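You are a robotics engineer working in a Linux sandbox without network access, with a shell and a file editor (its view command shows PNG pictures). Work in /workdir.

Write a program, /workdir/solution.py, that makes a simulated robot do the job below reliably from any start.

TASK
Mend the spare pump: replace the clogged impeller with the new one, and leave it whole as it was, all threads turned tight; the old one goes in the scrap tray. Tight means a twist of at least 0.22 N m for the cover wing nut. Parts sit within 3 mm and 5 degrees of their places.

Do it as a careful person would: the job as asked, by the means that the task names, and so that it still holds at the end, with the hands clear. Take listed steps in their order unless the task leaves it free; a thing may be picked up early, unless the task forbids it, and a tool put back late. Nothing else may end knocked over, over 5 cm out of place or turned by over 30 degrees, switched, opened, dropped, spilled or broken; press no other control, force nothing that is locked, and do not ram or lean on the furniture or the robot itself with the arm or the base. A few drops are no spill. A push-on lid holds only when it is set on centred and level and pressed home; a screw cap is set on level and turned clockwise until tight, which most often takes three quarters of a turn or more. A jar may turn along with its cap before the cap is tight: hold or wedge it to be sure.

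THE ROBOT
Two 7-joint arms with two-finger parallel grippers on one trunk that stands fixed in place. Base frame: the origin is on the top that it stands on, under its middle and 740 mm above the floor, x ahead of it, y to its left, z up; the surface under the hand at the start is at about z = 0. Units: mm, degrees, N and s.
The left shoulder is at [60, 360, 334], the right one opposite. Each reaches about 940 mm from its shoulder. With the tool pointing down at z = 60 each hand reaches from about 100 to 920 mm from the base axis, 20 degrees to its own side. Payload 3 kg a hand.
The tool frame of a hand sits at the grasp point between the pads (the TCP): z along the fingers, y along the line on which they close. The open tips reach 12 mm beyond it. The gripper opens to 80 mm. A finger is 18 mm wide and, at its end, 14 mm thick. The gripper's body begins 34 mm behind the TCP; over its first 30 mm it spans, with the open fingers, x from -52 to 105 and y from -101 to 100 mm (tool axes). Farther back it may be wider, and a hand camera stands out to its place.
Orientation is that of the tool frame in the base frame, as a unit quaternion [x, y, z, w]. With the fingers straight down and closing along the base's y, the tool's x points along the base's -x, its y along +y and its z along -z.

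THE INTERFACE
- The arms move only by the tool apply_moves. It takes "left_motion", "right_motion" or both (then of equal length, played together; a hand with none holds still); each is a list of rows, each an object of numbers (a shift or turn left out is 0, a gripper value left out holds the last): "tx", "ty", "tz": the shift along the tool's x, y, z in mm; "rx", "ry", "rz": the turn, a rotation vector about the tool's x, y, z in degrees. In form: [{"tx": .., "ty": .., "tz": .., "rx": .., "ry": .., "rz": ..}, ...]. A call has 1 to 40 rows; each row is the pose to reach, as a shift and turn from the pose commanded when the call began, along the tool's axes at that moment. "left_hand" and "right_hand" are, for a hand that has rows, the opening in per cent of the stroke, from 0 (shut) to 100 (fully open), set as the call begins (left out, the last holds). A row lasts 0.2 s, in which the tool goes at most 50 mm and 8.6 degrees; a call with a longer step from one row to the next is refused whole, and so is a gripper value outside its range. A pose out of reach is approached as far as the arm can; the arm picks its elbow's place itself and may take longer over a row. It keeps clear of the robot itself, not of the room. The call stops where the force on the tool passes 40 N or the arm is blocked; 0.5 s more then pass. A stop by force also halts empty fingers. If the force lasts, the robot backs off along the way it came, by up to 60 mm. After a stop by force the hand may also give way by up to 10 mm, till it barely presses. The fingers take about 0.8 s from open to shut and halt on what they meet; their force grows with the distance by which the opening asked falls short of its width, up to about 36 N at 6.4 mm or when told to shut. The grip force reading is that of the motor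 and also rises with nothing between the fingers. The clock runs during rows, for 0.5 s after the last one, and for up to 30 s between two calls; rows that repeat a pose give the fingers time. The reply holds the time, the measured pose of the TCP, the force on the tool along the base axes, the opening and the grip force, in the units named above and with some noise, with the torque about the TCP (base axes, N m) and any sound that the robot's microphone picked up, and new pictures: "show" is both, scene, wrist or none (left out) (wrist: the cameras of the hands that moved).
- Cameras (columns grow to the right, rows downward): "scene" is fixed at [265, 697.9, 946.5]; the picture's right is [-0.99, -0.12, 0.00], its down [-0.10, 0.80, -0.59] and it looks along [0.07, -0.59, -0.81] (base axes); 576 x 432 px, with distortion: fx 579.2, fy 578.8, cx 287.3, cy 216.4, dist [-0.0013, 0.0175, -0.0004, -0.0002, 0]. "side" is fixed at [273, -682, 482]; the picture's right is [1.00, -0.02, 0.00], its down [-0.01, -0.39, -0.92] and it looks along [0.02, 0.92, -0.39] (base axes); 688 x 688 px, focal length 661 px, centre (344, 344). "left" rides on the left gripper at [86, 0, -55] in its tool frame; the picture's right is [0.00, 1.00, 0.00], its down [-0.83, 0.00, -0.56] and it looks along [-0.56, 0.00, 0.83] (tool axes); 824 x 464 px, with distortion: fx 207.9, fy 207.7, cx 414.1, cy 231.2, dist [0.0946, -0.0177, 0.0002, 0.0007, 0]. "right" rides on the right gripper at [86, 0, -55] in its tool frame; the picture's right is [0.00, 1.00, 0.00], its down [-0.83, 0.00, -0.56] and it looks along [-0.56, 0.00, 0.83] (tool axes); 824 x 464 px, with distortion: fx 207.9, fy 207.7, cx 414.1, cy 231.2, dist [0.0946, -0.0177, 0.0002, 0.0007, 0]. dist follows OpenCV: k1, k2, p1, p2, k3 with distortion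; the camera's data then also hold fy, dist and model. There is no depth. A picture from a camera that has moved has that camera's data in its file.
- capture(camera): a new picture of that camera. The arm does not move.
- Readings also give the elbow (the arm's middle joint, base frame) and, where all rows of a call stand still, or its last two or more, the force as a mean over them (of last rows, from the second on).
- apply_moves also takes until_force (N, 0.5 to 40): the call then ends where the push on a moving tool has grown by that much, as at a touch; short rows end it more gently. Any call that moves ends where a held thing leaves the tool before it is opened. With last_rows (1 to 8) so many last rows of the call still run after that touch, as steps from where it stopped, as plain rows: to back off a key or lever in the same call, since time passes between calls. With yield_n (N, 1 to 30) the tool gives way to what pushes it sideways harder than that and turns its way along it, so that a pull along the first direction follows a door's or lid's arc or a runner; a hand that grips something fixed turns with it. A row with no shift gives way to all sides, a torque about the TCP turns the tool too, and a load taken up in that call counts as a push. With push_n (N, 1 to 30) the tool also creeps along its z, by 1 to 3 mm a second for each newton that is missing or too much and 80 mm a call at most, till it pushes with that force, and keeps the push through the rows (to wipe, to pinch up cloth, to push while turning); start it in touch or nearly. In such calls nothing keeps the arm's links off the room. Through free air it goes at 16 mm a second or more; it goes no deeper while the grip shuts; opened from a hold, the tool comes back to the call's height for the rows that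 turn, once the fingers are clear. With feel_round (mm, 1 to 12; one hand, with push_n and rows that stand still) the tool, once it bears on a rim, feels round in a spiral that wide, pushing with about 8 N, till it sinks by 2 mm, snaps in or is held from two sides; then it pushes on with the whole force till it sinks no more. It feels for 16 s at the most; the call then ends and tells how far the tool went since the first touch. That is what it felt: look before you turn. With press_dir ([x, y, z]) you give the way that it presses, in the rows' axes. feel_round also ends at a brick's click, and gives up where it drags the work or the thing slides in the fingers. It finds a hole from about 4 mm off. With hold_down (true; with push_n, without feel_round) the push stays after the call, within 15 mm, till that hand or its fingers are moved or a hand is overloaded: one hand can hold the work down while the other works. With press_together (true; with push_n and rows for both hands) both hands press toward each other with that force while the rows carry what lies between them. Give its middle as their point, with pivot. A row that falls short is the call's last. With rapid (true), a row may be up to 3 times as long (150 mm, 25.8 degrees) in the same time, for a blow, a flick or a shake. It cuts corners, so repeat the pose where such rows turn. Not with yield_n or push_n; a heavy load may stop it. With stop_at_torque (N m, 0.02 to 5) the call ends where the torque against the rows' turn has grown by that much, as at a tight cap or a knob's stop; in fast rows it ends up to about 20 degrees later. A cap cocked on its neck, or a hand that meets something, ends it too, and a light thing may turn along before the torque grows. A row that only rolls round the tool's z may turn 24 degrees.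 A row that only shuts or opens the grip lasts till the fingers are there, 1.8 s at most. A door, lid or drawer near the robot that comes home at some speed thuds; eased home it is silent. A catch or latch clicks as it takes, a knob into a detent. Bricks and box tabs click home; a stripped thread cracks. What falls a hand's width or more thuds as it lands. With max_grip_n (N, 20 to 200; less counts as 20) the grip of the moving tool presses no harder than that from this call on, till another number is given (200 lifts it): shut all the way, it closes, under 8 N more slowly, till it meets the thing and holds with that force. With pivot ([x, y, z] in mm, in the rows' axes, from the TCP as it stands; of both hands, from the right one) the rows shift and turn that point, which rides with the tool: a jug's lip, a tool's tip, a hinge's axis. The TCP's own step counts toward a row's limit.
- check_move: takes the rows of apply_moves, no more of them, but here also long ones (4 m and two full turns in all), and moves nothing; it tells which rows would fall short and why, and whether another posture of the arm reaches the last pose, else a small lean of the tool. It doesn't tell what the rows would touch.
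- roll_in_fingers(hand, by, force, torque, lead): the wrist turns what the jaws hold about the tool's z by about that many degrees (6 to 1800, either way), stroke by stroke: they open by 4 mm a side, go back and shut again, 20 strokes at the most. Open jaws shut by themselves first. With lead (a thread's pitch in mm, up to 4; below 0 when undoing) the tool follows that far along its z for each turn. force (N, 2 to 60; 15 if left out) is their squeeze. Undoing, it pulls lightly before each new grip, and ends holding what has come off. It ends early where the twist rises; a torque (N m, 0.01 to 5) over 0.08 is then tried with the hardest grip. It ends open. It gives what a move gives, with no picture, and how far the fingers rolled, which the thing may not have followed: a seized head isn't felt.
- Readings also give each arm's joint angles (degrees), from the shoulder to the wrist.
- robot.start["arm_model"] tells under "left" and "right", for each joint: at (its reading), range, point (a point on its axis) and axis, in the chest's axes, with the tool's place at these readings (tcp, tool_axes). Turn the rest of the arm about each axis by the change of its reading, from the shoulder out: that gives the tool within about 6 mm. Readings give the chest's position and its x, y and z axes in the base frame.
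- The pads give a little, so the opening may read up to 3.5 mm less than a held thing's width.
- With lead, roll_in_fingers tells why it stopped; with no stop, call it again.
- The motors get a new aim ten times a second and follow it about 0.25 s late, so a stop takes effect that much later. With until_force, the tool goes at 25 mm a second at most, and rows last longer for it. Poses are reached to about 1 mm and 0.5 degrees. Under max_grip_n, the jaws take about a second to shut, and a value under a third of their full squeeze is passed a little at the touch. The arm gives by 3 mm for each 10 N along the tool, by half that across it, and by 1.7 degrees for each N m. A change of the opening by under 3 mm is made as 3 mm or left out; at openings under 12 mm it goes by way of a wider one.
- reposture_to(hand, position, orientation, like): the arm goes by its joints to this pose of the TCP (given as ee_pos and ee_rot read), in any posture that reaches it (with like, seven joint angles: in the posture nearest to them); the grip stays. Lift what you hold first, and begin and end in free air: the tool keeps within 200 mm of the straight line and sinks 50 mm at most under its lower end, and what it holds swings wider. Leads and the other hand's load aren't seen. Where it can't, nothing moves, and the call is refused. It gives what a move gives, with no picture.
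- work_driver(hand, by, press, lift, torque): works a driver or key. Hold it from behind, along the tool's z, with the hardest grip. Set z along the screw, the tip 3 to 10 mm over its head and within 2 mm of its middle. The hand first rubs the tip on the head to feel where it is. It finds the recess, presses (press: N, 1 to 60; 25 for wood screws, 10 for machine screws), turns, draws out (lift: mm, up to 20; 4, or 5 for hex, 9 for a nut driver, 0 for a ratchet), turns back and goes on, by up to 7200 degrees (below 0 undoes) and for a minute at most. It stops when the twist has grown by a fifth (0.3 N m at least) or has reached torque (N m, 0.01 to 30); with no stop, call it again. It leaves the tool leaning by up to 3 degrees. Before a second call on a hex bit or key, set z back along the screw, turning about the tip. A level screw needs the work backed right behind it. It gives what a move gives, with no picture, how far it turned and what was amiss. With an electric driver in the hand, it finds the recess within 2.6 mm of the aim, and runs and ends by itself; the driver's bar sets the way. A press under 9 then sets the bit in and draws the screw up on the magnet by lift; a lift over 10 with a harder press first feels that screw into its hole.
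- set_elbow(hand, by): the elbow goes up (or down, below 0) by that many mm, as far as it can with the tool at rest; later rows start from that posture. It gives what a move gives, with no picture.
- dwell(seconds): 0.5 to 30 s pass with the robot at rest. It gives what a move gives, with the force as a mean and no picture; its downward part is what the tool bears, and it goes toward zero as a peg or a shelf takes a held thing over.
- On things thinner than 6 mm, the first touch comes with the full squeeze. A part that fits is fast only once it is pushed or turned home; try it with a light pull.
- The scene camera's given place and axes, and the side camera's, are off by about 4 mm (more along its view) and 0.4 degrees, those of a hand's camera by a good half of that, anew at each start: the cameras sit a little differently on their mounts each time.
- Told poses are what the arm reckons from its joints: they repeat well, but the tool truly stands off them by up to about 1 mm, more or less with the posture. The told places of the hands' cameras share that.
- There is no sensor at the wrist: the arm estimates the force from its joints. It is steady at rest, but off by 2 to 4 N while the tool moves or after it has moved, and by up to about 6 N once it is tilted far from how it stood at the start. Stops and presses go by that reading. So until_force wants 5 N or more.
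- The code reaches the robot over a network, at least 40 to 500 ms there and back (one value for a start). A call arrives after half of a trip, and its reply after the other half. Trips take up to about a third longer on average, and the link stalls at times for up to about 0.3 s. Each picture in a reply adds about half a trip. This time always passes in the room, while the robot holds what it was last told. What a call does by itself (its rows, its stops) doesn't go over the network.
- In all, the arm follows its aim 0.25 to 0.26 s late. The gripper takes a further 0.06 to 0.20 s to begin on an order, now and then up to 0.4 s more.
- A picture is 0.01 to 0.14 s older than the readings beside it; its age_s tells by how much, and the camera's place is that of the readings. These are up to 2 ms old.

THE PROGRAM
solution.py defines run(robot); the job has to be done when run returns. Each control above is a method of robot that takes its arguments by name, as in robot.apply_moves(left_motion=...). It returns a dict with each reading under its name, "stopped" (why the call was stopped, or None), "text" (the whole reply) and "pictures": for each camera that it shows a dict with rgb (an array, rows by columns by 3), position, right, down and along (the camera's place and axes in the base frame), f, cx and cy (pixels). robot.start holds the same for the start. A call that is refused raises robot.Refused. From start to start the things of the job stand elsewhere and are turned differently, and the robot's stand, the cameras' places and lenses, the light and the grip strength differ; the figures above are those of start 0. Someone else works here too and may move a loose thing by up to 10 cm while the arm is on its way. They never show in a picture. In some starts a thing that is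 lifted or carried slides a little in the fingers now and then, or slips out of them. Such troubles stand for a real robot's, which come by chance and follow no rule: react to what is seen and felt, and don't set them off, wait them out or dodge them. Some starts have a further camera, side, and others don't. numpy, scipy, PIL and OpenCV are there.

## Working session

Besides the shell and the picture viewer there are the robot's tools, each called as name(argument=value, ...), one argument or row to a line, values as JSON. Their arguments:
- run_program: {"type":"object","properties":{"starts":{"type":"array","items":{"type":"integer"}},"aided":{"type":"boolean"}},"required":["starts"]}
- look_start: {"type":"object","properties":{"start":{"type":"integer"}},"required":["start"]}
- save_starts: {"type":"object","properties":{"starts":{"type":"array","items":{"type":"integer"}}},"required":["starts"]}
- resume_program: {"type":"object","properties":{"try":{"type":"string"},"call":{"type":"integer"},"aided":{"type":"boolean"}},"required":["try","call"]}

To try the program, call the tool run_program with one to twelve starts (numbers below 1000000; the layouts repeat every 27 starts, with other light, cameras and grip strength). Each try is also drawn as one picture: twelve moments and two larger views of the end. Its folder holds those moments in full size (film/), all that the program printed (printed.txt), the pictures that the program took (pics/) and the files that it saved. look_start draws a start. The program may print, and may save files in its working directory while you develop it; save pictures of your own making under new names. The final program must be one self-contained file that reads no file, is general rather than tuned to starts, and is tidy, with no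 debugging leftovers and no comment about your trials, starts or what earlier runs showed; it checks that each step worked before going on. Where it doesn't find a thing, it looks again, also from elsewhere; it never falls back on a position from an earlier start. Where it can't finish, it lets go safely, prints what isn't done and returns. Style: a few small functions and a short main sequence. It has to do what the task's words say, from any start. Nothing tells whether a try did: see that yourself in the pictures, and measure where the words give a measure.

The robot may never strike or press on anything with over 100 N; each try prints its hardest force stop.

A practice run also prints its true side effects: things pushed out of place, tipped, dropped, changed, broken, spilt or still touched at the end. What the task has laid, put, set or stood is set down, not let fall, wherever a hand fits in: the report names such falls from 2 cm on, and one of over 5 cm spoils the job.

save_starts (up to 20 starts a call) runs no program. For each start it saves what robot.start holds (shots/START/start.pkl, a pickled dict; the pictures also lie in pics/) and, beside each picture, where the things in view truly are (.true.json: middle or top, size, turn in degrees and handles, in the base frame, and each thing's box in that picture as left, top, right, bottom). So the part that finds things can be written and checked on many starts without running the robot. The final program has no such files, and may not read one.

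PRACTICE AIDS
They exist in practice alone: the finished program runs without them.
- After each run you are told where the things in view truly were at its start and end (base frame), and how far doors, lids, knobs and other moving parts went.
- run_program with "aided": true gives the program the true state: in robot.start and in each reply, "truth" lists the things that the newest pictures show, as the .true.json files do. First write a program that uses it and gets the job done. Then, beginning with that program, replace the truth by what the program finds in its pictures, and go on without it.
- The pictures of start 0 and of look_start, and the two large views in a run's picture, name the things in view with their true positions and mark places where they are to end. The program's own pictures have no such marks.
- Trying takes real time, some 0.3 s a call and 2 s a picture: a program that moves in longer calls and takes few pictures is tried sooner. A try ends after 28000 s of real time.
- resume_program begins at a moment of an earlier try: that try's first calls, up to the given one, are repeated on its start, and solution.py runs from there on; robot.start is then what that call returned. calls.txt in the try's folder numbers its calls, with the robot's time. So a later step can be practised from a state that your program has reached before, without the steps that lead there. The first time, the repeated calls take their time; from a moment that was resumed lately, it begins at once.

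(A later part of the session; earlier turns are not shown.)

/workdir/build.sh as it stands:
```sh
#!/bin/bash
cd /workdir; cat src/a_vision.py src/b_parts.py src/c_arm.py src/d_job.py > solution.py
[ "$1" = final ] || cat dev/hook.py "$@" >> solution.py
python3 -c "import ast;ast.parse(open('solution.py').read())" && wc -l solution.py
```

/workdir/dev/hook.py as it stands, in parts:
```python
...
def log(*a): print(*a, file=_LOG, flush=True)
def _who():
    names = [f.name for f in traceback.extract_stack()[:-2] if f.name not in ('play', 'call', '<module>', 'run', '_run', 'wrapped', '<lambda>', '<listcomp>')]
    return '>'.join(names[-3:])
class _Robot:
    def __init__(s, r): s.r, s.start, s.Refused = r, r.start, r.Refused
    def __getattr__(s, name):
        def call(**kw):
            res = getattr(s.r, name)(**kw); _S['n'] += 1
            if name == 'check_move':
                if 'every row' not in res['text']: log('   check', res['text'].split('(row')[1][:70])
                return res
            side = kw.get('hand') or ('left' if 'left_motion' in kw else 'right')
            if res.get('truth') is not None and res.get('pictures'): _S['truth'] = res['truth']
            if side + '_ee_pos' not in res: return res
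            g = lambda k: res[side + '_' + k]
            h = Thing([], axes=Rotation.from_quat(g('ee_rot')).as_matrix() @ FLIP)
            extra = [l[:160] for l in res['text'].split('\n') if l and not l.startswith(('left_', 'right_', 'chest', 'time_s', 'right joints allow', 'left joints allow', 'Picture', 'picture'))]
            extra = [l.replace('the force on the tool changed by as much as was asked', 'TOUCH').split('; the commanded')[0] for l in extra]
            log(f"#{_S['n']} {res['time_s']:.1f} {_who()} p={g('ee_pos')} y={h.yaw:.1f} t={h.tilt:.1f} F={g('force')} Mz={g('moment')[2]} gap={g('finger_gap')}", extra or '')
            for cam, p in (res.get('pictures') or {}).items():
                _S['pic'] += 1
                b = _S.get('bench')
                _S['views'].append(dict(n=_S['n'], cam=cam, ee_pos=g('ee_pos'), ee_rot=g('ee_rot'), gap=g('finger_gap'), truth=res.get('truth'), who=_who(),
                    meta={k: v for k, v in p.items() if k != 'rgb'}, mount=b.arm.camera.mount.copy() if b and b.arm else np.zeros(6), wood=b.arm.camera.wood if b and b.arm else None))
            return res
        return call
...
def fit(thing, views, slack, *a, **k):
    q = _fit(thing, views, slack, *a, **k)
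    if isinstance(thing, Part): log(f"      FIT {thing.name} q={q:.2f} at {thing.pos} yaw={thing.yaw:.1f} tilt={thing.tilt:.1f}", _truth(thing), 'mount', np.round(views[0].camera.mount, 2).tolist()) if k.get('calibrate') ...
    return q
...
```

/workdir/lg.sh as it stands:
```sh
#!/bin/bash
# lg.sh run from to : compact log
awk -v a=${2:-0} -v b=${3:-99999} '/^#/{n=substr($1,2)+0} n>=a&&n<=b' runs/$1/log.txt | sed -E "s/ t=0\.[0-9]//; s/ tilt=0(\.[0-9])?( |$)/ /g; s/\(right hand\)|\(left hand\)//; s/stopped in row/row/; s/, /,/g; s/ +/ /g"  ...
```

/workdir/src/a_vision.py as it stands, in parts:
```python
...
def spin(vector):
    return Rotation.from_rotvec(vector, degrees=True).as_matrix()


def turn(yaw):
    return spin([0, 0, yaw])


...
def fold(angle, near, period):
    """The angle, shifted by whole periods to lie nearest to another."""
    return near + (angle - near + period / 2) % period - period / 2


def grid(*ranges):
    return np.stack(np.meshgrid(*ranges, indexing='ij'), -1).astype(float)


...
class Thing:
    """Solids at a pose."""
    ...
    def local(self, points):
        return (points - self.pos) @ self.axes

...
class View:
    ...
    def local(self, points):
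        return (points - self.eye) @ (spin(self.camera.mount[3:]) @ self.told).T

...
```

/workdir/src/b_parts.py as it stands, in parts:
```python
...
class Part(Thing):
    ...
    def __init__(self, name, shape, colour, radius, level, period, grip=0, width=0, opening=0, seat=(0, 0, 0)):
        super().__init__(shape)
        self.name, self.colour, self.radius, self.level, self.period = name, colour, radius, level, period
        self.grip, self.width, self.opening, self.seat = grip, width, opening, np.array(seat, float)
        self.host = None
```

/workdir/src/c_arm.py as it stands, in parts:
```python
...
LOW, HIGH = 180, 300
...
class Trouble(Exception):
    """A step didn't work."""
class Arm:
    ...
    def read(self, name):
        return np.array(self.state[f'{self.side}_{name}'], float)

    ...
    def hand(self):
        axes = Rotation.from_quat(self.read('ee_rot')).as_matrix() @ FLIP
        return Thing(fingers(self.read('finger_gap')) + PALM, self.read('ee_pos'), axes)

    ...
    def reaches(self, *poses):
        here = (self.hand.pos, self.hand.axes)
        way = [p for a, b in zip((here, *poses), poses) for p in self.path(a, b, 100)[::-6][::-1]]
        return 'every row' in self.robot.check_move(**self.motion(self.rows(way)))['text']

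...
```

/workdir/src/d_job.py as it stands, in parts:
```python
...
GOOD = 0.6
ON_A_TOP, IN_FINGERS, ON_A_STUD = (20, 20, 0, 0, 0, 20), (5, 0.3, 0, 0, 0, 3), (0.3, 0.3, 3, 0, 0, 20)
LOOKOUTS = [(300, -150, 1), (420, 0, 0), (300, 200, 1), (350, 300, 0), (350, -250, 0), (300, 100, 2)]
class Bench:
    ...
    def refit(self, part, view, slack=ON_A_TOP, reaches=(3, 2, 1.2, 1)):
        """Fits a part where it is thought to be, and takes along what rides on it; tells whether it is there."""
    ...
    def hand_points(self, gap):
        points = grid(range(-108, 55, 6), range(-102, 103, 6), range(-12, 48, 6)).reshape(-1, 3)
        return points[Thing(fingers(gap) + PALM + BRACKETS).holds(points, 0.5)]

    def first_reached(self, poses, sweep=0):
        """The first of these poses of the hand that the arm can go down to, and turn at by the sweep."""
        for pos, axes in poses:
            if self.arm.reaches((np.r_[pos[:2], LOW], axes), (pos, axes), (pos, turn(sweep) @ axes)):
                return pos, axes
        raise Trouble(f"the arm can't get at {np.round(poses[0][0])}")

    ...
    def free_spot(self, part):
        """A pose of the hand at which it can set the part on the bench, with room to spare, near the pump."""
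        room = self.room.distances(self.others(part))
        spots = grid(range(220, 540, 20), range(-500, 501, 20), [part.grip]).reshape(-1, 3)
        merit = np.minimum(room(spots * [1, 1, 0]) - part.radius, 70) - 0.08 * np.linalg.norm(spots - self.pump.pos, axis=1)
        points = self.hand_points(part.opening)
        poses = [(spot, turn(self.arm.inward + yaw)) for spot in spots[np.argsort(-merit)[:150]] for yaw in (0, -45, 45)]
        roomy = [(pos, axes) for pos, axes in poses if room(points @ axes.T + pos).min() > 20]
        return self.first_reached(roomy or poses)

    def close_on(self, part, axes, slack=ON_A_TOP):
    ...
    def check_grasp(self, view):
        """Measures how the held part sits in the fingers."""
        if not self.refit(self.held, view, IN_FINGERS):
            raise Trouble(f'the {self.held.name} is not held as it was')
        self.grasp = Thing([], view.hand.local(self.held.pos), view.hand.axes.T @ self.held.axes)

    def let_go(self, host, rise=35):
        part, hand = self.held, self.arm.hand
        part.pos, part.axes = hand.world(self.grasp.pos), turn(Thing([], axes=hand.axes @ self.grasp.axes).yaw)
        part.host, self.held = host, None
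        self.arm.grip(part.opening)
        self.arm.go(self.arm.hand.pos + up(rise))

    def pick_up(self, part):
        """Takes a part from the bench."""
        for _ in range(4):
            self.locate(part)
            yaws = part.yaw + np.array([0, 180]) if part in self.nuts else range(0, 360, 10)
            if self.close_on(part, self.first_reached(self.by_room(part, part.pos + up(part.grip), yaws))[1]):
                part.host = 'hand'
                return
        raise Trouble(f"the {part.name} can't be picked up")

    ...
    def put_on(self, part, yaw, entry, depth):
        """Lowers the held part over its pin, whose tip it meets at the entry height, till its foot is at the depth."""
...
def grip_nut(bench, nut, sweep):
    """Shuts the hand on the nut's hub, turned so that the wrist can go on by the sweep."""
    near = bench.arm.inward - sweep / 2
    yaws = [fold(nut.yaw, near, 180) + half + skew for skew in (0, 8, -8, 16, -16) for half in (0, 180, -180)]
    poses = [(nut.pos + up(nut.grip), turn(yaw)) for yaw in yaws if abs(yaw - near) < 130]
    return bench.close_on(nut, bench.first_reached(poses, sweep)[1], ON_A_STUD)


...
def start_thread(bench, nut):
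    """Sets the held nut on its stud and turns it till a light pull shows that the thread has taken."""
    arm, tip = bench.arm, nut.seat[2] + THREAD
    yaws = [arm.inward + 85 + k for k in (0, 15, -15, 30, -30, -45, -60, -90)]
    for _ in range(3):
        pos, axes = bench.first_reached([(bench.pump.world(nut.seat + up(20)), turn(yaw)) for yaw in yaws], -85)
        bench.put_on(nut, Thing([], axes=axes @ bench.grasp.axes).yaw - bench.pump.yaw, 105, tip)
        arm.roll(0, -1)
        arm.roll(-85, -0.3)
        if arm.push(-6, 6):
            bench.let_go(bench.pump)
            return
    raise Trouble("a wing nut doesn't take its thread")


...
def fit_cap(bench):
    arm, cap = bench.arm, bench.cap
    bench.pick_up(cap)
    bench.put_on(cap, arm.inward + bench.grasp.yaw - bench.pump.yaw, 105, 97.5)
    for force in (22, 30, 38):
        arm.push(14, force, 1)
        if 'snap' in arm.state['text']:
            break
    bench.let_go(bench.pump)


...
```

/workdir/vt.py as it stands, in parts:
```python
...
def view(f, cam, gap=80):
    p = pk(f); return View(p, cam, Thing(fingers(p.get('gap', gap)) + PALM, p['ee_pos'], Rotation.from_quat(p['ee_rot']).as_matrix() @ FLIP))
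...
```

View /workdir/v/a.png

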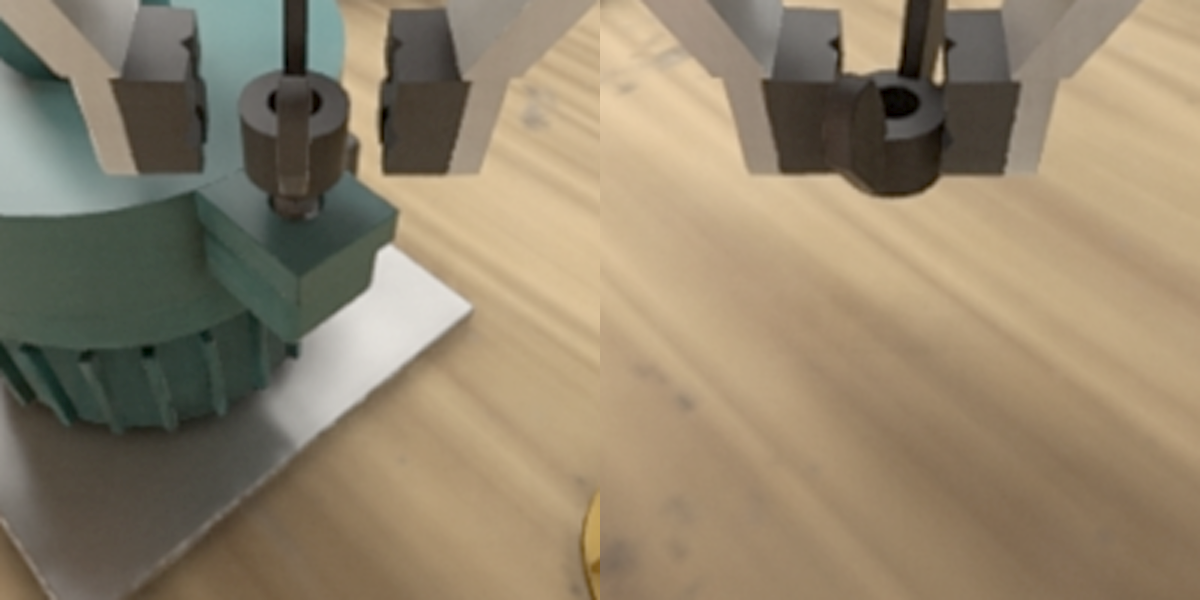

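```bash
cd /workdir && python3 - <<'E'
import re
s=open('src/d_job.py').read()
s=s.replace("ON_A_TOP, IN_FINGERS, ON_A_STUD = (20, 20, 0, 0, 0, 20), (5, 0.3, 0, 0, 0, 3), (0.3, 0.3, 3, 0, 0, 20)",
"ON_A_TOP, ON_A_STUD = (20, 20, 0, 0, 0, 20), (0.3, 0.3, 3, 0, 0, 20)\nIN_FINGERS, SLID = (5, 0.3, 0, 0, 0, 10), (5, 0.3, 5, 0.3, 10, 10)")
s=s.replace('''    def first_reached(self, poses, sweep=0):
        """The first of these poses of the hand that the arm can go down to, and turn at by the sweep."""
        for pos, axes in poses:
            if self.arm.reaches((np.r_[pos[:2], LOW], axes), (pos, axes), (pos, turn(sweep) @ axes)):
''','''    def first_reached(self, poses, sweeps=()):
        """The first of these poses of the hand that the arm can go down to, and turn at by the sweeps."""
        for pos, axes in poses:
            if self.arm.reaches((np.r_[pos[:2], LOW], axes), (pos, axes), *[(pos, turn(s) @ axes) for s in sweeps]):
''')
s=s.replace("bench.first_reached(poses, sweep)[1]","bench.first_reached(poses, [sweep])[1]")
s=s.replace("for yaw in yaws], -85)","for yaw in yaws], [-85])")
s=s.replace('''        merit = np.minimum(room(spots * [1, 1, 0]) - part.radius, 70) - 0.08 * np.linalg.norm(spots - self.pump.pos, axis=1)
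        points = self.hand_points(part.opening)
        poses = [(spot, turn(self.arm.inward + yaw)) for spot in spots[np.argsort(-merit)[:150]] for yaw in (0, -45, 45)]
        roomy = [(pos, axes) for pos, axes in poses if room(points @ axes.T + pos).min() > 20]
        return self.first_reached(roomy or poses)
''','''        spots = spots[np.abs(np.linalg.norm(spots - self.arm.shoulder, axis=1) - 490) < 150]
        merit = np.minimum(room(spots * [1, 1, 0]) - part.radius, 70) - 0.08 * np.linalg.norm(spots - self.pump.pos, axis=1)
        points = self.hand_points(part.opening)
        poses = [(spot, turn(self.arm.inward + yaw)) for spot in spots[np.argsort(-merit)[:150]] for yaw in (0, -45, 45)]
        roomy = [(pos, axes) for pos, axes in poses if room(points @ axes.T + pos).min() > 20]
        return self.first_reached(roomy or poses, (-25, 25))
''')
s=s.replace('''        if not self.refit(self.held, view, IN_FINGERS):
            raise Trouble(f'the {self.held.name} is not held as it was')
        self.grasp = Thing([], view.hand.local(self.held.pos), view.hand.axes.T @ self.held.axes)
''','''        part, hand = self.held, view.hand
        if not self.refit(part, view, IN_FINGERS):
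            trials = []
            for dx, dz, pitch, yaw in grid((-5, 0, 5), (-6, 0), (-20, 0, 20), (-18, 0, 18)).reshape(-1, 4):
                slip = hand.axes @ spin([0, pitch, 0]) @ turn(yaw)
                trials.append(Thing(part.shape, hand.pos + hand.axes @ [dx, 0, dz] + slip @ self.grasp.pos, slip @ self.grasp.axes))
            best = max(trials, key=lambda t: fit(t, [view], SLID, (), (4, 2, 1.2)))
            part.pos, part.axes = best.pos, best.axes
            if not self.refit(part, view, SLID):
                raise Trouble(f'the {part.name} is not held as it was')
        self.grasp = Thing([], hand.local(part.pos), hand.axes.T @ part.axes)
''')
s=s.replace('''            yaws = part.yaw + np.array([0, 180]) if part in self.nuts else range(0, 360, 10)
''','''            yaws = range(0, 360, 10) if part.knack is None else part.yaw - part.knack + np.array([0, 8, -8, 16, -16])
''')
s=s.replace('''        part.host, self.held = host, None
''','''        part.host, part.knack, self.held = host, part.yaw - hand.yaw, None
''')
s=s.replace("bench.put_on(cap, arm.inward + bench.grasp.yaw - bench.pump.yaw, 105, 97.5)","bench.put_on(cap, 0, 105, 97.5)")
open('src/d_job.py','w').write(s)
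s=open('src/b_parts.py').read()
s=s.replace("self.host = None","self.host = self.knack = None")
open('src/b_parts.py','w').write(s)

s=open('dev/hook.py').read()
s=s.replace('''            for cam, p in (res.get('pictures') or {}).items():''','''            if res.get('truth') is not None and _S.get('watch', True):
                _watch(s.r.check_move(**{side + '_motion': [{'tx': 0.0}]})['truth'], Thing([], g('ee_pos'), h.axes))
            for cam, p in (res.get('pictures') or {}).items():''')
s=s.replace('''class _Robot:''','''def _watch(truth, hand):
    now, count = {}, {}
    for t in truth:
        k = count[t['name']] = count.get(t['name'], 0) + 1
        c = np.array(t.get('centre', t.get('top')), float)
        now[t['name'], k] = (c, t.get('yaw', 0), t.get('tilt', 0), hand.local(c), t.get('yaw', 0) - hand.yaw, t.get('foot_top_z'))
    for key, b in now.items():
        a = _S.setdefault('was', {}).setdefault(key, b)
        world = np.linalg.norm(a[0] - b[0]) > 2.5 or abs(fold(a[1] - b[1], 0, 360)) > 4 or abs(a[2] - b[2]) > 2
        inhand = np.linalg.norm(a[3] - b[3]) > 2.0 or abs(fold(a[4] - b[4], 0, 360)) > 3 or abs(a[2] - b[2]) > 2
        if world and inhand and not ('crank' in _who() and b[2] < 2 and np.linalg.norm((a[0] - b[0])[:2]) < 2 and 'nut' in key[0]):
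            log(f"      MOVED {key[0]} {a[0]} y{a[1]:.0f} t{a[2]} -> {b[0]} y{b[1]:.0f} t{b[2]} z{b[5]} | hand {a[3]} y{fold(a[4],0,360):.0f} -> {b[3]} y{fold(b[4],0,360):.0f}")
        _S['was'][key] = b
class _Robot:''')
open('dev/hook.py','w').write(s)
E
./build.sh
```

```text
1037 solution.py
```

run_program(
  starts=[0,1,2,3,4,5,6,7,8,9,12,25],
  aided=true,
)

```text
start 0: the program ran to its end; ended at 408 s after 456 calls; force stops 0; side effects: none; picture: runs/022_start0/film.png
truly, at the start (base frame, mm): new impeller middle [138.0, -53.0, 15.0], turned -27.0 degrees; pump cover middle [245.0, 150.0, 106.0], turned -90.0 degrees; shaft cap middle [245.0, 150.0, 105.0], turned -90.0 degrees; cover wing nut middle [245.0, 218.0, 105.0], turned -90.0 degrees; cover wing nut middle [245.0, 82.0, 105.0], turned -90.0 degrees; scrap top [307.0, -58.0, 4.0], turned -76.0 degrees; pump leaflet middle [567.0, 267.0, 133.0], turned -73.0 degrees
truly, at the end (base frame, mm): new impeller middle [159.0, -148.0, 15.0], turned -20.0 degrees; pump cover middle [501.0, -259.0, 26.0], turned -135.0 degrees; shaft cap middle [419.0, 60.0, 8.0], turned -90.0 degrees; cover wing nut middle [460.0, -159.0, 11.0], turned 90.0 degrees; cover wing nut middle [379.0, -219.0, 11.0], turned -44.0 degrees; clogged impeller middle [307.0, -58.0, 19.0], turned -90.0 degrees; scrap top [307.0, -58.0, 4.0], turned -76.0 degrees; scrap tray middle [307.0, -58.0, 14.0], turned -76.0 degrees; penlight middle [190.0, -210.0, 11.0], turned 1.0 degrees; grease tub middle [30.0, -170.0, 35.0], turned -86.0 degrees; spare pump body middle [258.0, 150.0, 53.0], turned -90.0 degrees
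FAILED  line 717, in pick_up
    if self.close_on(part, self.first_reached(self.by_room(part, part.pos + up(part.grip), yaws))[1]):
                           ~~~~~~~~~~~~~~~~~~^^^^^^^^^^^^^^^^^^^^^^^^^^^^^^^^^^^^^^^^^^^^^^^^^^^^
  File "solution.py", line 652, in first_reached
    raise Trouble(f"the arm can't get at {np.round(poses[0][0])}")
<run_path>.Trouble: the arm can't get at [ 160. -149.   30.]

start 1: the program ran to its end; ended at 909 s after 873 calls; force stops 0; side effects: none; picture: runs/022_start1/film.png
truly, at the start (base frame, mm): new impeller middle [124.0, 36.0, 15.0], turned 54.0 degrees; pump cover middle [295.0, 200.0, 106.0], turned -90.0 degrees; shaft cap middle [295.0, 200.0, 105.0], turned -90.0 degrees; cover wing nut middle [295.0, 268.0, 105.0], turned -90.0 degrees; cover wing nut middle [295.0, 132.0, 105.0], turned -90.0 degrees; scrap top [438.0, -15.0, 4.0], turned -92.0 degrees; pump leaflet middle [622.0, 198.0, 133.0], turned -91.0 degrees; scrap tray middle [438.0, -15.0, 14.0], turned -92.0 degrees
truly, at the end (base frame, mm): new impeller middle [295.0, 201.0, 81.0], turned 95.0 degrees; pump cover middle [295.0, 201.0, 106.0], turned -90.0 degrees; shaft cap middle [295.0, 200.0, 105.0], turned -90.0 degrees; cover wing nut middle [295.0, 268.0, 105.0], turned -47.0 degrees; cover wing nut middle [295.0, 132.0, 105.0], turned -64.0 degrees; clogged impeller middle [438.0, -15.0, 19.0], turned -150.0 degrees; scrap top [438.0, -15.0, 4.0], turned -92.0 degrees; spare pump body middle [308.0, 200.0, 53.0], turned -90.0 degrees; scrap tray middle [438.0, -15.0, 14.0], turned -92.0 degrees; pump leaflet middle [622.0, 198.0, 133.0], turned -91.0 degrees; penlight middle [240.0, -160.0, 11.0], turned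 1.0 degrees; grease tub middle [80.0, -120.0, 35.0], turned -86.0 degrees

start 2: the program ran to its end; ended at 368 s after 458 calls; force stops 0; side effects: none; picture: runs/022_start2/film.png
truly, at the start (base frame, mm): new impeller middle [139.0, -84.0, 15.0], turned -174.0 degrees; pump cover middle [195.0, 150.0, 106.0], turned -90.0 degrees; shaft cap middle [195.0, 150.0, 105.0], turned -90.0 degrees; cover wing nut middle [195.0, 218.0, 105.0], turned -90.0 degrees; cover wing nut middle [195.0, 82.0, 105.0], turned -90.0 degrees; clogged impeller middle [195.0, 150.0, 81.0], turned -90.0 degrees; scrap top [260.0, -103.0, 4.0], turned -92.0 degrees; pump leaflet middle [522.0, 96.0, 133.0], turned -98.0 degrees; scrap tray middle [260.0, -103.0, 14.0], turned -92.0 degrees
truly, at the end (base frame, mm): new impeller middle [139.0, -84.0, 15.0], turned -174.0 degrees; pump cover middle [382.0, -157.0, 26.0], turned -135.0 degrees; shaft cap middle [340.0, 200.0, 8.0], turned -90.0 degrees; cover wing nut middle [381.0, -241.0, 11.0], turned -91.0 degrees; cover wing nut middle [460.0, -261.0, 11.0], turned -135.0 degrees; clogged impeller middle [259.0, -102.0, 19.0], turned 0.0 degrees; scrap top [260.0, -103.0, 4.0], turned -92.0 degrees; scrap tray middle [260.0, -103.0, 14.0], turned -92.0 degrees; penlight middle [140.0, -210.0, 11.0], turned 1.0 degrees; spare pump body middle [208.0, 150.0, 53.0], turned -90.0 degrees; grease tub middle [-20.0, -170.0, 35.0], turned -86.0 degrees; pump leaflet middle [534.0, 109.0, 133.0], turned -97.0 degrees
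FAILED y", line 717, in pick_up
    if self.close_on(part, self.first_reached(self.by_room(part, part.pos + up(part.grip), yaws))[1]):
                           ~~~~~~~~~~~~~~~~~~^^^^^^^^^^^^^^^^^^^^^^^^^^^^^^^^^^^^^^^^^^^^^^^^^^^^
  File "solution.py", line 652, in first_reached
    raise Trouble(f"the arm can't get at {np.round(poses[0][0])}")
<run_path>.Trouble: the arm can't get at [138. -84.  29.]

start 3: the program ran to its end; ended at 445 s after 424 calls; force stops 0; side effects: none; picture: runs/022_start3/film.png
truly, at the start (base frame, mm): new impeller middle [223.0, -61.0, 15.0], turned -81.0 degrees; pump cover middle [295.0, 150.0, 106.0], turned -90.0 degrees; cover wing nut middle [295.0, 218.0, 105.0], turned -90.0 degrees; cover wing nut middle [295.0, 82.0, 105.0], turned -90.0 degrees; scrap top [427.0, -68.0, 4.0], turned -85.0 degrees; pump leaflet middle [648.0, 115.0, 133.0], turned -84.0 degrees; scrap tray middle [427.0, -68.0, 14.0], turned -85.0 degrees; spare pump body middle [308.0, 150.0, 53.0], turned -90.0 degrees
truly, at the end (base frame, mm): new impeller middle [223.0, -61.0, 15.0], turned -81.0 degrees; pump cover middle [302.0, -114.0, 33.0], turned -136.0 degrees; shaft cap middle [295.0, 150.0, 105.0], turned -90.0 degrees; cover wing nut middle [379.0, -240.0, 11.0], turned 42.0 degrees; cover wing nut middle [521.0, -219.0, 11.0], turned -92.0 degrees; clogged impeller middle [295.0, 150.0, 81.0], turned -90.0 degrees; scrap top [430.0, -67.0, 4.0], turned -85.0 degrees; spare pump body middle [308.0, 150.0, 53.0], turned -90.0 degrees; scrap tray middle [430.0, -67.0, 14.0], turned -85.0 degrees
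FAILED ^^
  File "solution.py", line 738, in lay_aside
    self.set_down(*self.free_spot(self.held), 'bench')
    ~~~~~~~~~~~~~^^^^^^^^^^^^^^^^^^^^^^^^^^^^^^^^^^^^^
  File "solution.py", line 735, in set_down
    self.locate(part)
    ~~~~~~~~~~~^^^^^^
  File "solution.py", line 599, in locate
    raise Trouble(f'the {part.name} is nowhere to be seen')
<run_path>.Trouble: the cover is nowhere to be seen

start 4: the program ran to its end; ended at 55 s after 65 calls; force stops 0; side effects: none; picture: runs/022_start4/film.png
truly, at the start (base frame, mm): new impeller middle [218.0, 48.0, 15.0], turned -136.0 degrees; pump cover middle [245.0, 200.0, 106.0], turned -90.0 degrees; shaft cap middle [245.0, 200.0, 105.0], turned -90.0 degrees; cover wing nut middle [245.0, 268.0, 105.0], turned -90.0 degrees; cover wing nut middle [245.0, 132.0, 105.0], turned -90.0 degrees; scrap top [345.0, -30.0, 4.0], turned -90.0 degrees; pump leaflet middle [577.0, 207.0, 133.0], turned -75.0 degrees; scrap tray middle [345.0, -30.0, 14.0], turned -90.0 degrees; spare pump body middle [258.0, 200.0, 53.0], turned -90.0 degrees
truly, at the end (base frame, mm): new impeller middle [218.0, 48.0, 15.0], turned -136.0 degrees; pump cover middle [245.0, 200.0, 106.0], turned -90.0 degrees; shaft cap middle [245.0, 200.0, 105.0], turned -90.0 degrees; cover wing nut middle [245.0, 268.0, 105.0], turned -90.0 degrees; cover wing nut middle [245.0, 132.0, 105.0], turned -90.0 degrees; clogged impeller middle [245.0, 200.0, 81.0], turned -90.0 degrees; scrap top [345.0, -30.0, 4.0], turned -90.0 degrees; spare pump body middle [258.0, 200.0, 53.0], turned -90.0 degrees; pump leaflet middle [577.0, 207.0, 133.0], turned -75.0 degrees; scrap tray middle [345.0, -30.0, 14.0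], turned -90.0 degrees
FAILED  "solution.py", line 963, in run
    step(bench)
    ~~~~^^^^^^^
  File "solution.py", line 903, in open_pump
    unscrew(bench, nut)
    ~~~~~~~^^^^^^^^^^^^
  File "solution.py", line 837, in unscrew
    height = view_nut(bench, nut)
  File "solution.py", line 796, in view_nut
    raise Trouble("a wing nut isn't to be seen on its stud")
<run_path>.Trouble: a wing nut isn't to be seen on its stud

start 5: the program ran to its end; ended at 769 s after 869 calls; force stops 0; side effects: none; picture: runs/022_start5/film.png
truly, at the start (base frame, mm): new impeller middle [239.0, 53.0, 15.0], turned 13.0 degrees; pump cover middle [295.0, 200.0, 106.0], turned -90.0 degrees; shaft cap middle [295.0, 200.0, 105.0], turned -90.0 degrees; cover wing nut middle [295.0, 268.0, 105.0], turned -90.0 degrees; cover wing nut middle [295.0, 132.0, 105.0], turned -90.0 degrees; clogged impeller middle [295.0, 200.0, 81.0], turned -90.0 degrees; scrap top [409.0, -72.0, 4.0], turned -106.0 degrees; pump leaflet middle [532.0, 278.0, 133.0], turned -94.0 degrees; scrap tray middle [409.0, -72.0, 14.0], turned -106.0 degrees; spare pump body middle [308.0, 200.0, 53.0], turned -90.0 degrees
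truly, at the end (base frame, mm): new impeller middle [295.0, 200.0, 81.0], turned 29.0 degrees; pump cover middle [294.0, 201.0, 106.0], turned -91.0 degrees; shaft cap middle [295.0, 200.0, 105.0], turned -90.0 degrees; cover wing nut middle [295.0, 268.0, 105.0], turned -52.0 degrees; cover wing nut middle [294.0, 132.0, 105.0], turned -46.0 degrees; scrap top [409.0, -72.0, 4.0], turned -106.0 degrees; spare pump body middle [308.0, 200.0, 53.0], turned -90.0 degrees; pump leaflet middle [532.0, 278.0, 133.0], turned -94.0 degrees; scrap tray middle [409.0, -72.0, 14.0], turned -106.0 degrees; penlight middle [240.0, -160.0, 11.0], turned 1.0 degrees; grease tub middle [80.0, -120.0, 35.0], turned -86.0 degrees

start 6: the program ran to its end; ended at 1011 s after 894 calls; force stops 0; side effects: none; picture: runs/022_start6/film.png
truly, at the start (base frame, mm): new impeller middle [248.0, 4.0, 15.0], turned -107.0 degrees; pump cover middle [295.0, 200.0, 106.0], turned -90.0 degrees; shaft cap middle [295.0, 200.0, 105.0], turned -90.0 degrees; cover wing nut middle [295.0, 268.0, 105.0], turned -90.0 degrees; cover wing nut middle [295.0, 132.0, 105.0], turned -90.0 degrees; scrap top [472.0, -35.0, 4.0], turned -76.0 degrees; scrap tray middle [472.0, -35.0, 14.0], turned -76.0 degrees; pump leaflet middle [579.0, 325.0, 133.0], turned -92.0 degrees
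truly, at the end (base frame, mm): new impeller middle [295.0, 200.0, 81.0], turned -90.0 degrees; pump cover middle [295.0, 200.0, 106.0], turned -90.0 degrees; shaft cap middle [295.0, 200.0, 105.0], turned -90.0 degrees; cover wing nut middle [295.0, 268.0, 105.0], turned -65.0 degrees; cover wing nut middle [295.0, 132.0, 105.0], turned -46.0 degrees; clogged impeller middle [474.0, -34.0, 19.0], turned -30.0 degrees; scrap top [473.0, -34.0, 4.0], turned -76.0 degrees; spare pump body middle [308.0, 200.0, 53.0], turned -90.0 degrees; scrap tray middle [473.0, -34.0, 14.0], turned -76.0 degrees; pump leaflet middle [579.0, 325.0, 133.0], turned -92.0 degrees; penlight middle [240.0, -160.0, 11.0], turned 1.0 degrees; grease tub middle [80.0, -120.0, 35.0], turned -86.0 degrees

start 7: the program ran to its end; ended at 307 s after 354 calls; force stops 1, the hardest at 40 N; side effects: sp cap is still touched; sp body is still touched; picture: runs/022_start7/film.png
truly, at the start (base frame, mm): new impeller middle [119.0, -11.0, 15.0], turned -34.0 degrees; pump cover middle [195.0, 200.0, 106.0], turned -90.0 degrees; cover wing nut middle [195.0, 268.0, 105.0], turned -90.0 degrees; cover wing nut middle [195.0, 132.0, 105.0], turned -90.0 degrees; scrap top [272.0, 9.0, 4.0], turned -96.0 degrees; pump leaflet middle [557.0, 267.0, 133.0], turned -79.0 degrees
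truly, at the end (base frame, mm): new impeller middle [119.0, -11.0, 15.0], turned -34.0 degrees; pump cover middle [380.0, -240.0, 26.0], turned -90.0 degrees; shaft cap middle [359.0, 160.0, 42.0], turned -90.0 degrees; cover wing nut middle [400.0, -119.0, 11.0], turned -89.0 degrees; cover wing nut middle [480.0, -180.0, 11.0], turned -150.0 degrees; clogged impeller middle [195.0, 199.0, 81.0], turned -90.0 degrees; scrap top [272.0, 9.0, 4.0], turned -96.0 degrees; spare pump body middle [208.0, 199.0, 53.0], turned -90.0 degrees; scrap tray middle [272.0, 9.0, 14.0], turned -96.0 degrees; pump leaflet middle [557.0, 267.0, 133.0], turned -79.0 degrees; penlight middle [140.0, -160.0, 11.0], turned 1.0 degrees
FAILED ^^^^^^^
  File "solution.py", line 728, in set_down
    arm.go(np.r_[pos[:2], touch + 6], axes)
    ~~~~~~^^^^^^^^^^^^^^^^^^^^^^^^^^^^^^^^^
  File "solution.py", line 441, in go
    raise Trouble(self.state['stopped'])
<run_path>.Trouble: stopped in row 1 (right hand): the force on the tool passed its limit at 40 N (the readings are from after the stop); the commanded pose is now the measured one

start 8: the program ran to its end; ended at 1023 s after 913 calls; force stops 0; side effects: none; picture: runs/022_start8/film.png
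truly, at the start (base frame, mm): new impeller middle [237.0, 45.0, 15.0], turned 10.0 degrees; pump cover middle [295.0, 200.0, 106.0], turned -90.0 degrees; shaft cap middle [295.0, 200.0, 105.0], turned -90.0 degrees; cover wing nut middle [295.0, 268.0, 105.0], turned -90.0 degrees; cover wing nut middle [295.0, 132.0, 105.0], turned -90.0 degrees; scrap top [403.0, -17.0, 4.0], turned -86.0 degrees; pump leaflet middle [604.0, 201.0, 133.0], turned -91.0 degrees; scrap tray middle [403.0, -17.0, 14.0], turned -86.0 degrees
truly, at the end (base frame, mm): new impeller middle [295.0, 200.0, 81.0], turned 29.0 degrees; pump cover middle [295.0, 201.0, 106.0], turned -90.0 degrees; shaft cap middle [295.0, 200.0, 105.0], turned -90.0 degrees; cover wing nut middle [295.0, 268.0, 105.0], turned 134.0 degrees; cover wing nut middle [295.0, 132.0, 105.0], turned -53.0 degrees; clogged impeller middle [404.0, -17.0, 19.0], turned 180.0 degrees; scrap top [403.0, -17.0, 4.0], turned -86.0 degrees; spare pump body middle [308.0, 200.0, 53.0], turned -90.0 degrees; scrap tray middle [403.0, -17.0, 14.0], turned -86.0 degrees; pump leaflet middle [604.0, 201.0, 133.0], turned -91.0 degrees; penlight middle [240.0, -160.0, 11.0], turned 1.0 degrees; grease tub middle [80.0, -120.0, 35.0], turned -86.0 degrees

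start 9: the program ran to its end; ended at 737 s after 914 calls; force stops 0; side effects: none; picture: runs/022_start9/film.png
truly, at the start (base frame, mm): new impeller middle [114.0, -15.0, 15.0], turned 76.0 degrees; pump cover middle [245.0, 150.0, 106.0], turned -90.0 degrees; shaft cap middle [245.0, 150.0, 105.0], turned -90.0 degrees; cover wing nut middle [245.0, 218.0, 105.0], turned -90.0 degrees; cover wing nut middle [245.0, 82.0, 105.0], turned -90.0 degrees; scrap top [382.0, -68.0, 4.0], turned -70.0 degrees; pump leaflet middle [518.0, 257.0, 133.0], turned -87.0 degrees
truly, at the end (base frame, mm): new impeller middle [246.0, 149.0, 81.0], turned 30.0 degrees; pump cover middle [246.0, 150.0, 106.0], turned -91.0 degrees; shaft cap middle [245.0, 149.0, 105.0], turned -93.0 degrees; cover wing nut middle [246.0, 217.0, 105.0], turned 135.0 degrees; cover wing nut middle [244.0, 81.0, 105.0], turned -29.0 degrees; clogged impeller middle [382.0, -68.0, 19.0], turned -105.0 degrees; scrap top [382.0, -68.0, 4.0], turned -70.0 degrees; spare pump body middle [259.0, 148.0, 53.0], turned -91.0 degrees; scrap tray middle [382.0, -68.0, 14.0], turned -70.0 degrees; pump leaflet middle [518.0, 257.0, 133.0], turned -87.0 degrees; penlight middle [190.0, -210.0, 11.0], turned 1.0 degrees; grease tub middle [30.0, -170.0, 35.0], turned -86.0 degrees

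start 12: the program ran to its end; ended at 1066 s after 935 calls; force stops 0; side effects: none; picture: runs/022_start12/film.png
truly, at the start (base frame, mm): new impeller middle [86.0, 186.0, 15.0], turned 5.0 degrees; pump cover middle [245.0, 200.0, 106.0], turned -90.0 degrees; shaft cap middle [245.0, 200.0, 105.0], turned -90.0 degrees; cover wing nut middle [245.0, 268.0, 105.0], turned -90.0 degrees; cover wing nut middle [245.0, 132.0, 105.0], turned -90.0 degrees; scrap top [263.0, 6.0, 4.0], turned -66.0 degrees; pump leaflet middle [576.0, 268.0, 133.0], turned -86.0 degrees
truly, at the end (base frame, mm): new impeller middle [245.0, 200.0, 81.0], turned 31.0 degrees; pump cover middle [244.0, 201.0, 106.0], turned -90.0 degrees; shaft cap middle [245.0, 200.0, 105.0], turned -95.0 degrees; cover wing nut middle [245.0, 268.0, 105.0], turned -41.0 degrees; cover wing nut middle [245.0, 132.0, 105.0], turned -50.0 degrees; clogged impeller middle [264.0, 6.0, 19.0], turned -90.0 degrees; scrap top [263.0, 6.0, 4.0], turned -66.0 degrees; spare pump body middle [258.0, 200.0, 53.0], turned -90.0 degrees; scrap tray middle [263.0, 6.0, 14.0], turned -66.0 degrees; penlight middle [190.0, -160.0, 11.0], turned 1.0 degrees; pump leaflet middle [576.0, 268.0, 133.0], turned -86.0 degrees; grease tub middle [30.0, -120.0, 35.0], turned -86.0 degrees

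start 25: the program ran to its end; ended at 850 s after 734 calls; force stops 0; side effects: none; picture: runs/022_start25/film.png
truly, at the start (base frame, mm): new impeller middle [239.0, -28.0, 15.0], turned -1.0 degrees; pump cover middle [295.0, -200.0, 106.0], turned -90.0 degrees; shaft cap middle [295.0, -200.0, 105.0], turned -90.0 degrees; cover wing nut middle [295.0, -132.0, 105.0], turned -90.0 degrees; cover wing nut middle [295.0, -268.0, 105.0], turned -90.0 degrees; scrap top [484.0, -371.0, 4.0], turned -88.0 degrees; pump leaflet middle [670.0, -173.0, 133.0], turned -88.0 degrees; penlight middle [240.0, -560.0, 11.0], turned 1.0 degrees; scrap tray middle [484.0, -371.0, 14.0], turned -88.0 degrees
truly, at the end (base frame, mm): new impeller middle [296.0, -199.0, 81.0], turned -30.0 degrees; pump cover middle [296.0, -199.0, 106.0], turned -89.0 degrees; cover wing nut middle [295.0, -131.0, 105.0], turned 153.0 degrees; cover wing nut middle [317.0, 29.0, 11.0], turned 149.0 degrees; clogged impeller middle [474.0, -356.0, 19.0], turned 14.0 degrees; scrap top [484.0, -371.0, 4.0], turned -88.0 degrees; spare pump body middle [309.0, -198.0, 53.0], turned -89.0 degrees; pump leaflet middle [670.0, -173.0, 133.0], turned -88.0 degrees; scrap tray middle [484.0, -371.0, 14.0], turned -88.0 degrees
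FAILED gap)
    ~~~~~~~~~~~^^^^^^^^^^^^^^^^^^^^^^^^^^^^^^^^^^^
  File "solution.py", line 513, in travel
    arm.go(np.r_[pos[:2], height], axes, gap=gap)
    ~~~~~~^^^^^^^^^^^^^^^^^^^^^^^^^^^^^^^^^^^^^^^
  File "solution.py", line 441, in go
    raise Trouble(self.state['stopped'])
<run_path>.Trouble: stopped in row 3 (left hand): the held thing left the tool; the commanded pose is now the measured one
```

```bash
cd /workdir; cat > mv.sh <<'E'
#!/bin/bash
# mv.sh run : unexpected movements with the call before
awk '/^#/{last=$1" "$2" "$3} /MOVED/{print last, $0}' runs/$1/log.txt | sed -E 's/ +/ /g; s/\. / /g; s/\.\]/]/g; s/\[ /[/g; s/MOVED //; s/cover wing //; s/pump cover/cover/; s/ impeller//; s/\.0//g' | grep -v "scrap \[" | cut -c1-${W:-210}
E
chmod +x mv.sh; for s in 0 2 3 7 25; do echo "== $s"; ./mv.sh 022_start$s | grep -vE ">(roll|push) nut|wrench" | head -24; done
```

```text
== 0
#218 393.7 close_on>travel>go new [138 -53 15] y-27 t0 -> [159 -148 15] y-20 t0 z[0, 30] | hand [1.3 0.1 -165.6] y-117 -> [-93.4 -21.8 -42.5] y-110
== 2
#162 281.8 set_down>travel>go pump leaflet [522 96 133] y-98 t0 -> [529 104 133] y-97 t0 z[0, 265] | hand [279.4 79.5 -168.2] y-143 -> [291.9 80.1 45.3] y-142
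#164 284.8 lay_aside>set_down>go pump leaflet [529 104 133] y-97 t0 -> [534 109 133] y-97 t0 z[0, 265] | hand [291.7 81 45.7] y-142 -> [298.7 82 80.3] y-142
#166 287.7 set_down>let_go>grip cover [381 -158 28] y-135 t4 -> [382 -157 26] y-135 t0 z[0, 51] | hand [2 0.1 -17.7] y-180 -> [3.3 0.2 -19.7] y-180
== 3
#184 366.6 lay_aside>set_down>go cover [301 -119 71] y-135 t0 -> [303 -117 34] y-136 t10 z[-6, 73] | hand [1.1 -0.4 -17 ] y-180 -> [3.7 -0.1 -17.1] y179
#188 372.3 set_down>let_go>grip cover [304 -117 34] y-136 t10 -> [302 -114 33] y-136 t12 z[-11, 78] | hand [4.4 -0.4 -17.2] y179 -> [5 3.1 -18.3] y179
== 7
#142 234.9 set_down>travel>go nut [194 132 121] y-55 t0 -> [195 133 298] y-67 t0 z[287, 309] | hand [0.6 0.3 -1.4] y180 -> [0.2 -0 -2.1] y168
== 25
#246 515.8 set_down>travel>go clogged [294 -200 286] y-90 t1 -> [474 -354 285] y15 t10 z[263, 308] | hand [-0.5 0.7 -14.6] y0 -> [0.5 -0.1 -14 ] y-0
#247 518.5 set_down>travel>go clogged [474 -354 285] y15 t10 -> [475 -354 62] y14 t10 z[39, 84] | hand [0.5 -0.1 -14 ] y-0 -> [-0 0.6 -18.3] y-1
#251 528.2 set_down>let_go>grip clogged [474 -355 25] y14 t9 -> [474 -356 19] y14 t0 z[4, 34] | hand [-0.3 0 -17.4] y-2 -> [-0.9 0 -23.5] y-2
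#345 709.6 pick_up>close_on>grip nut [362 -40 11] y45 t0 -> [362 -39 11] y35 t0 z[0, 23] | hand [-1.2 0.9 -2.8] y164 -> [-1.8 0.8 -2.8] y154
#396 849.8 watch_pump>travel>go nut [320 61 178] y89 t0 -> [317 29 11] y149 t0 z[0, 23] | hand [-0.3 0.2 -2.8] y-180 -> [-51 25.1 -169.1] y-143
```

```bash
cd /workdir && for s in 1 5 6 8 9 12; do echo "== $s"; W=180 ./mv.sh 022_start$s | grep -vE ">(roll|push) nut|wrench" | head -14; done; ./lg.sh 022_start4 | tail -32 | head -20
```

```text
== 1
#239 471.2 watch_pump>travel>go new [295 200 165] y95 t0 -> [294 200 132] y95 t0 z[117, 147] | hand [0.1 0.6 -14.2] y-22 -> [-1.6 -0.3 -14.8] y-22
== 5
== 6
#261 550.5 pick_up>close_on>grip new [248 4 15] y-107 t0 -> [248 4 15] y-113 t0 z[0, 30] | hand [-0.2 0 -14.4] y163 -> [-0.3 0.1 -14.4] y157
== 8
#227 487.1 watch_pump>travel>go new [237 45 15] y10 t0 -> [237 47 165] y22 t17 z[137, 193] | hand [-0 0.2 -14.5] y-80 -> [1.6 0.7 -15 ] y-68
#234 508.9 _run_code>fit_impeller>put_on new [295 196 114] y29 t17 -> [295 199 105] y29 t5 z[86, 123] | hand [1.4 0.4 -15.2] y-67 -> [-0.8 0.5 -14.6] y-68
#240 527.6 _run_code>fit_impeller>put_on new [295 199 107] y30 t6 -> [295 200 81] y29 t0 z[66, 96] | hand [-0.6 0 -15.4] y-67 -> [-1.2 -0.2 -15.1] y-68
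== 9
#374 568.8 close_on>travel>go nut [500 -200 11] y-46 t0 -> [441 -249 11] y-28 t0 z[0, 23] | hand [-0.3 0.3 -169.3] y-165 -> [-14 74.9 -30.5] y-147
#375 569.5 close_on>look>look nut [441 -249 11] y-28 t0 -> [427 -262 11] y-29 t0 z[0, 23] | hand [-14 74.9 -30.5] y-147 -> [-18.6 93.1 -30.8] y-148
#396 602.3 fit_nuts>start_thread>put_on nut [246 83 116] y11 t1 -> [244 81 113] y16 t0 z[101, 124] | hand [-0.4 -0.3 -1.6] y-164 -> [0.8 -0.2 -1 ] y-158
== 12
#352 739.5 fit_nuts>start_thread>put_on nut [244 269 116] y-6 t1 -> [245 268 113] y-9 t0 z[101, 124] | hand [-0.7 -0.7 -1.6] y-180 -> [-1.1 -0.3 -1.5] y177
#400 863.3 watch_pump>travel>go nut [481 -157 298] y-89 t0 -> [244 132 298] y-5 t0 z[287, 309] | hand [0.8 -0.8 -2.3] y-180 -> [-0.8 0.5 -1.5] y180
 FIT new impeller q=0.84 at [217.5 47.4 0. ] yaw=5.3 err=[-0.5 -0.6 0. ] eyaw=-1 
 check 3: the arm would meet the robot's body; short by 4.0 mm and 0.0 degre
#31 48.2 watch_pump>travel>go p=[244.7,266.8,177.9] y=107.7 F=[0.5,0.3,1.8] Mz=-0.07 gap=28.2 
#32 49.2 watch_pump>travel>go p=[244.8,267.8,150.0] y=108.0 F=[-0.3,1.4,1.1] Mz=0.12 gap=28.2 
#33 50.1 watch_pump>look>look p=[244.8,267.4,149.8] y=108.0 F=[-0.2,0.9,0.4] Mz=0.13 gap=28.2 
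 FIT pump q=0.78 at [244.7 199.8 0. ] yaw=-0.1 err=[-0.3 -0.2 0. ] eyaw=-0 
 FIT wing nut q=0.59 at [244.1 267.7 94.1] yaw=102.5 err=[-0.9 -0.3 0.1] eyaw=12 
#34 51.7 watch_pump>travel>go p=[244.8,268.2,148.5] y=108.0 F=[-0.3,1.8,-0.1] Mz=-0.02 gap=28.2 
#35 52.6 watch_pump>look>look p=[244.9,267.8,149.1] y=108.0 F=[-0.7,1.5,1.6] Mz=-0.07 gap=28.2 
 FIT pump q=0.80 at [244.9 199.6 0. ] yaw=-0.1 err=[-0.1 -0.4 0. ] eyaw=-0 
 FIT wing nut q=0.58 at [244.3 267.5 93.9] yaw=102.9 err=[-0.7 -0.5 -0.1] eyaw=13 
#36 54.3 watch_pump>travel>go p=[244.8,267.9,149.2] y=108.1 F=[-0.7,0.6,0.1] Mz=0.03 gap=28.2 
#37 55.2 watch_pump>look>look p=[244.7,267.9,148.9] y=108.1 F=[-1.0,0.2,0.7] Mz=-0.01 gap=28.2 
 FIT pump q=0.81 at [244.8 199.8 0. ] yaw=-0.1 err=[-0.2 -0.2 0. ] eyaw=-0 
 FIT wing nut q=0.53 at [244.2 267.6 93.8] yaw=82.5 err=[-0.8 -0.4 -0.2] eyaw=-7 
Traceback (most recent call last):
 File "solution.py",line 1033,in run
 try: _run(_Robot(robot))
 ~~~~^^^^^^^^^^^^^^^
 File "solution.py",line 963,in run
```

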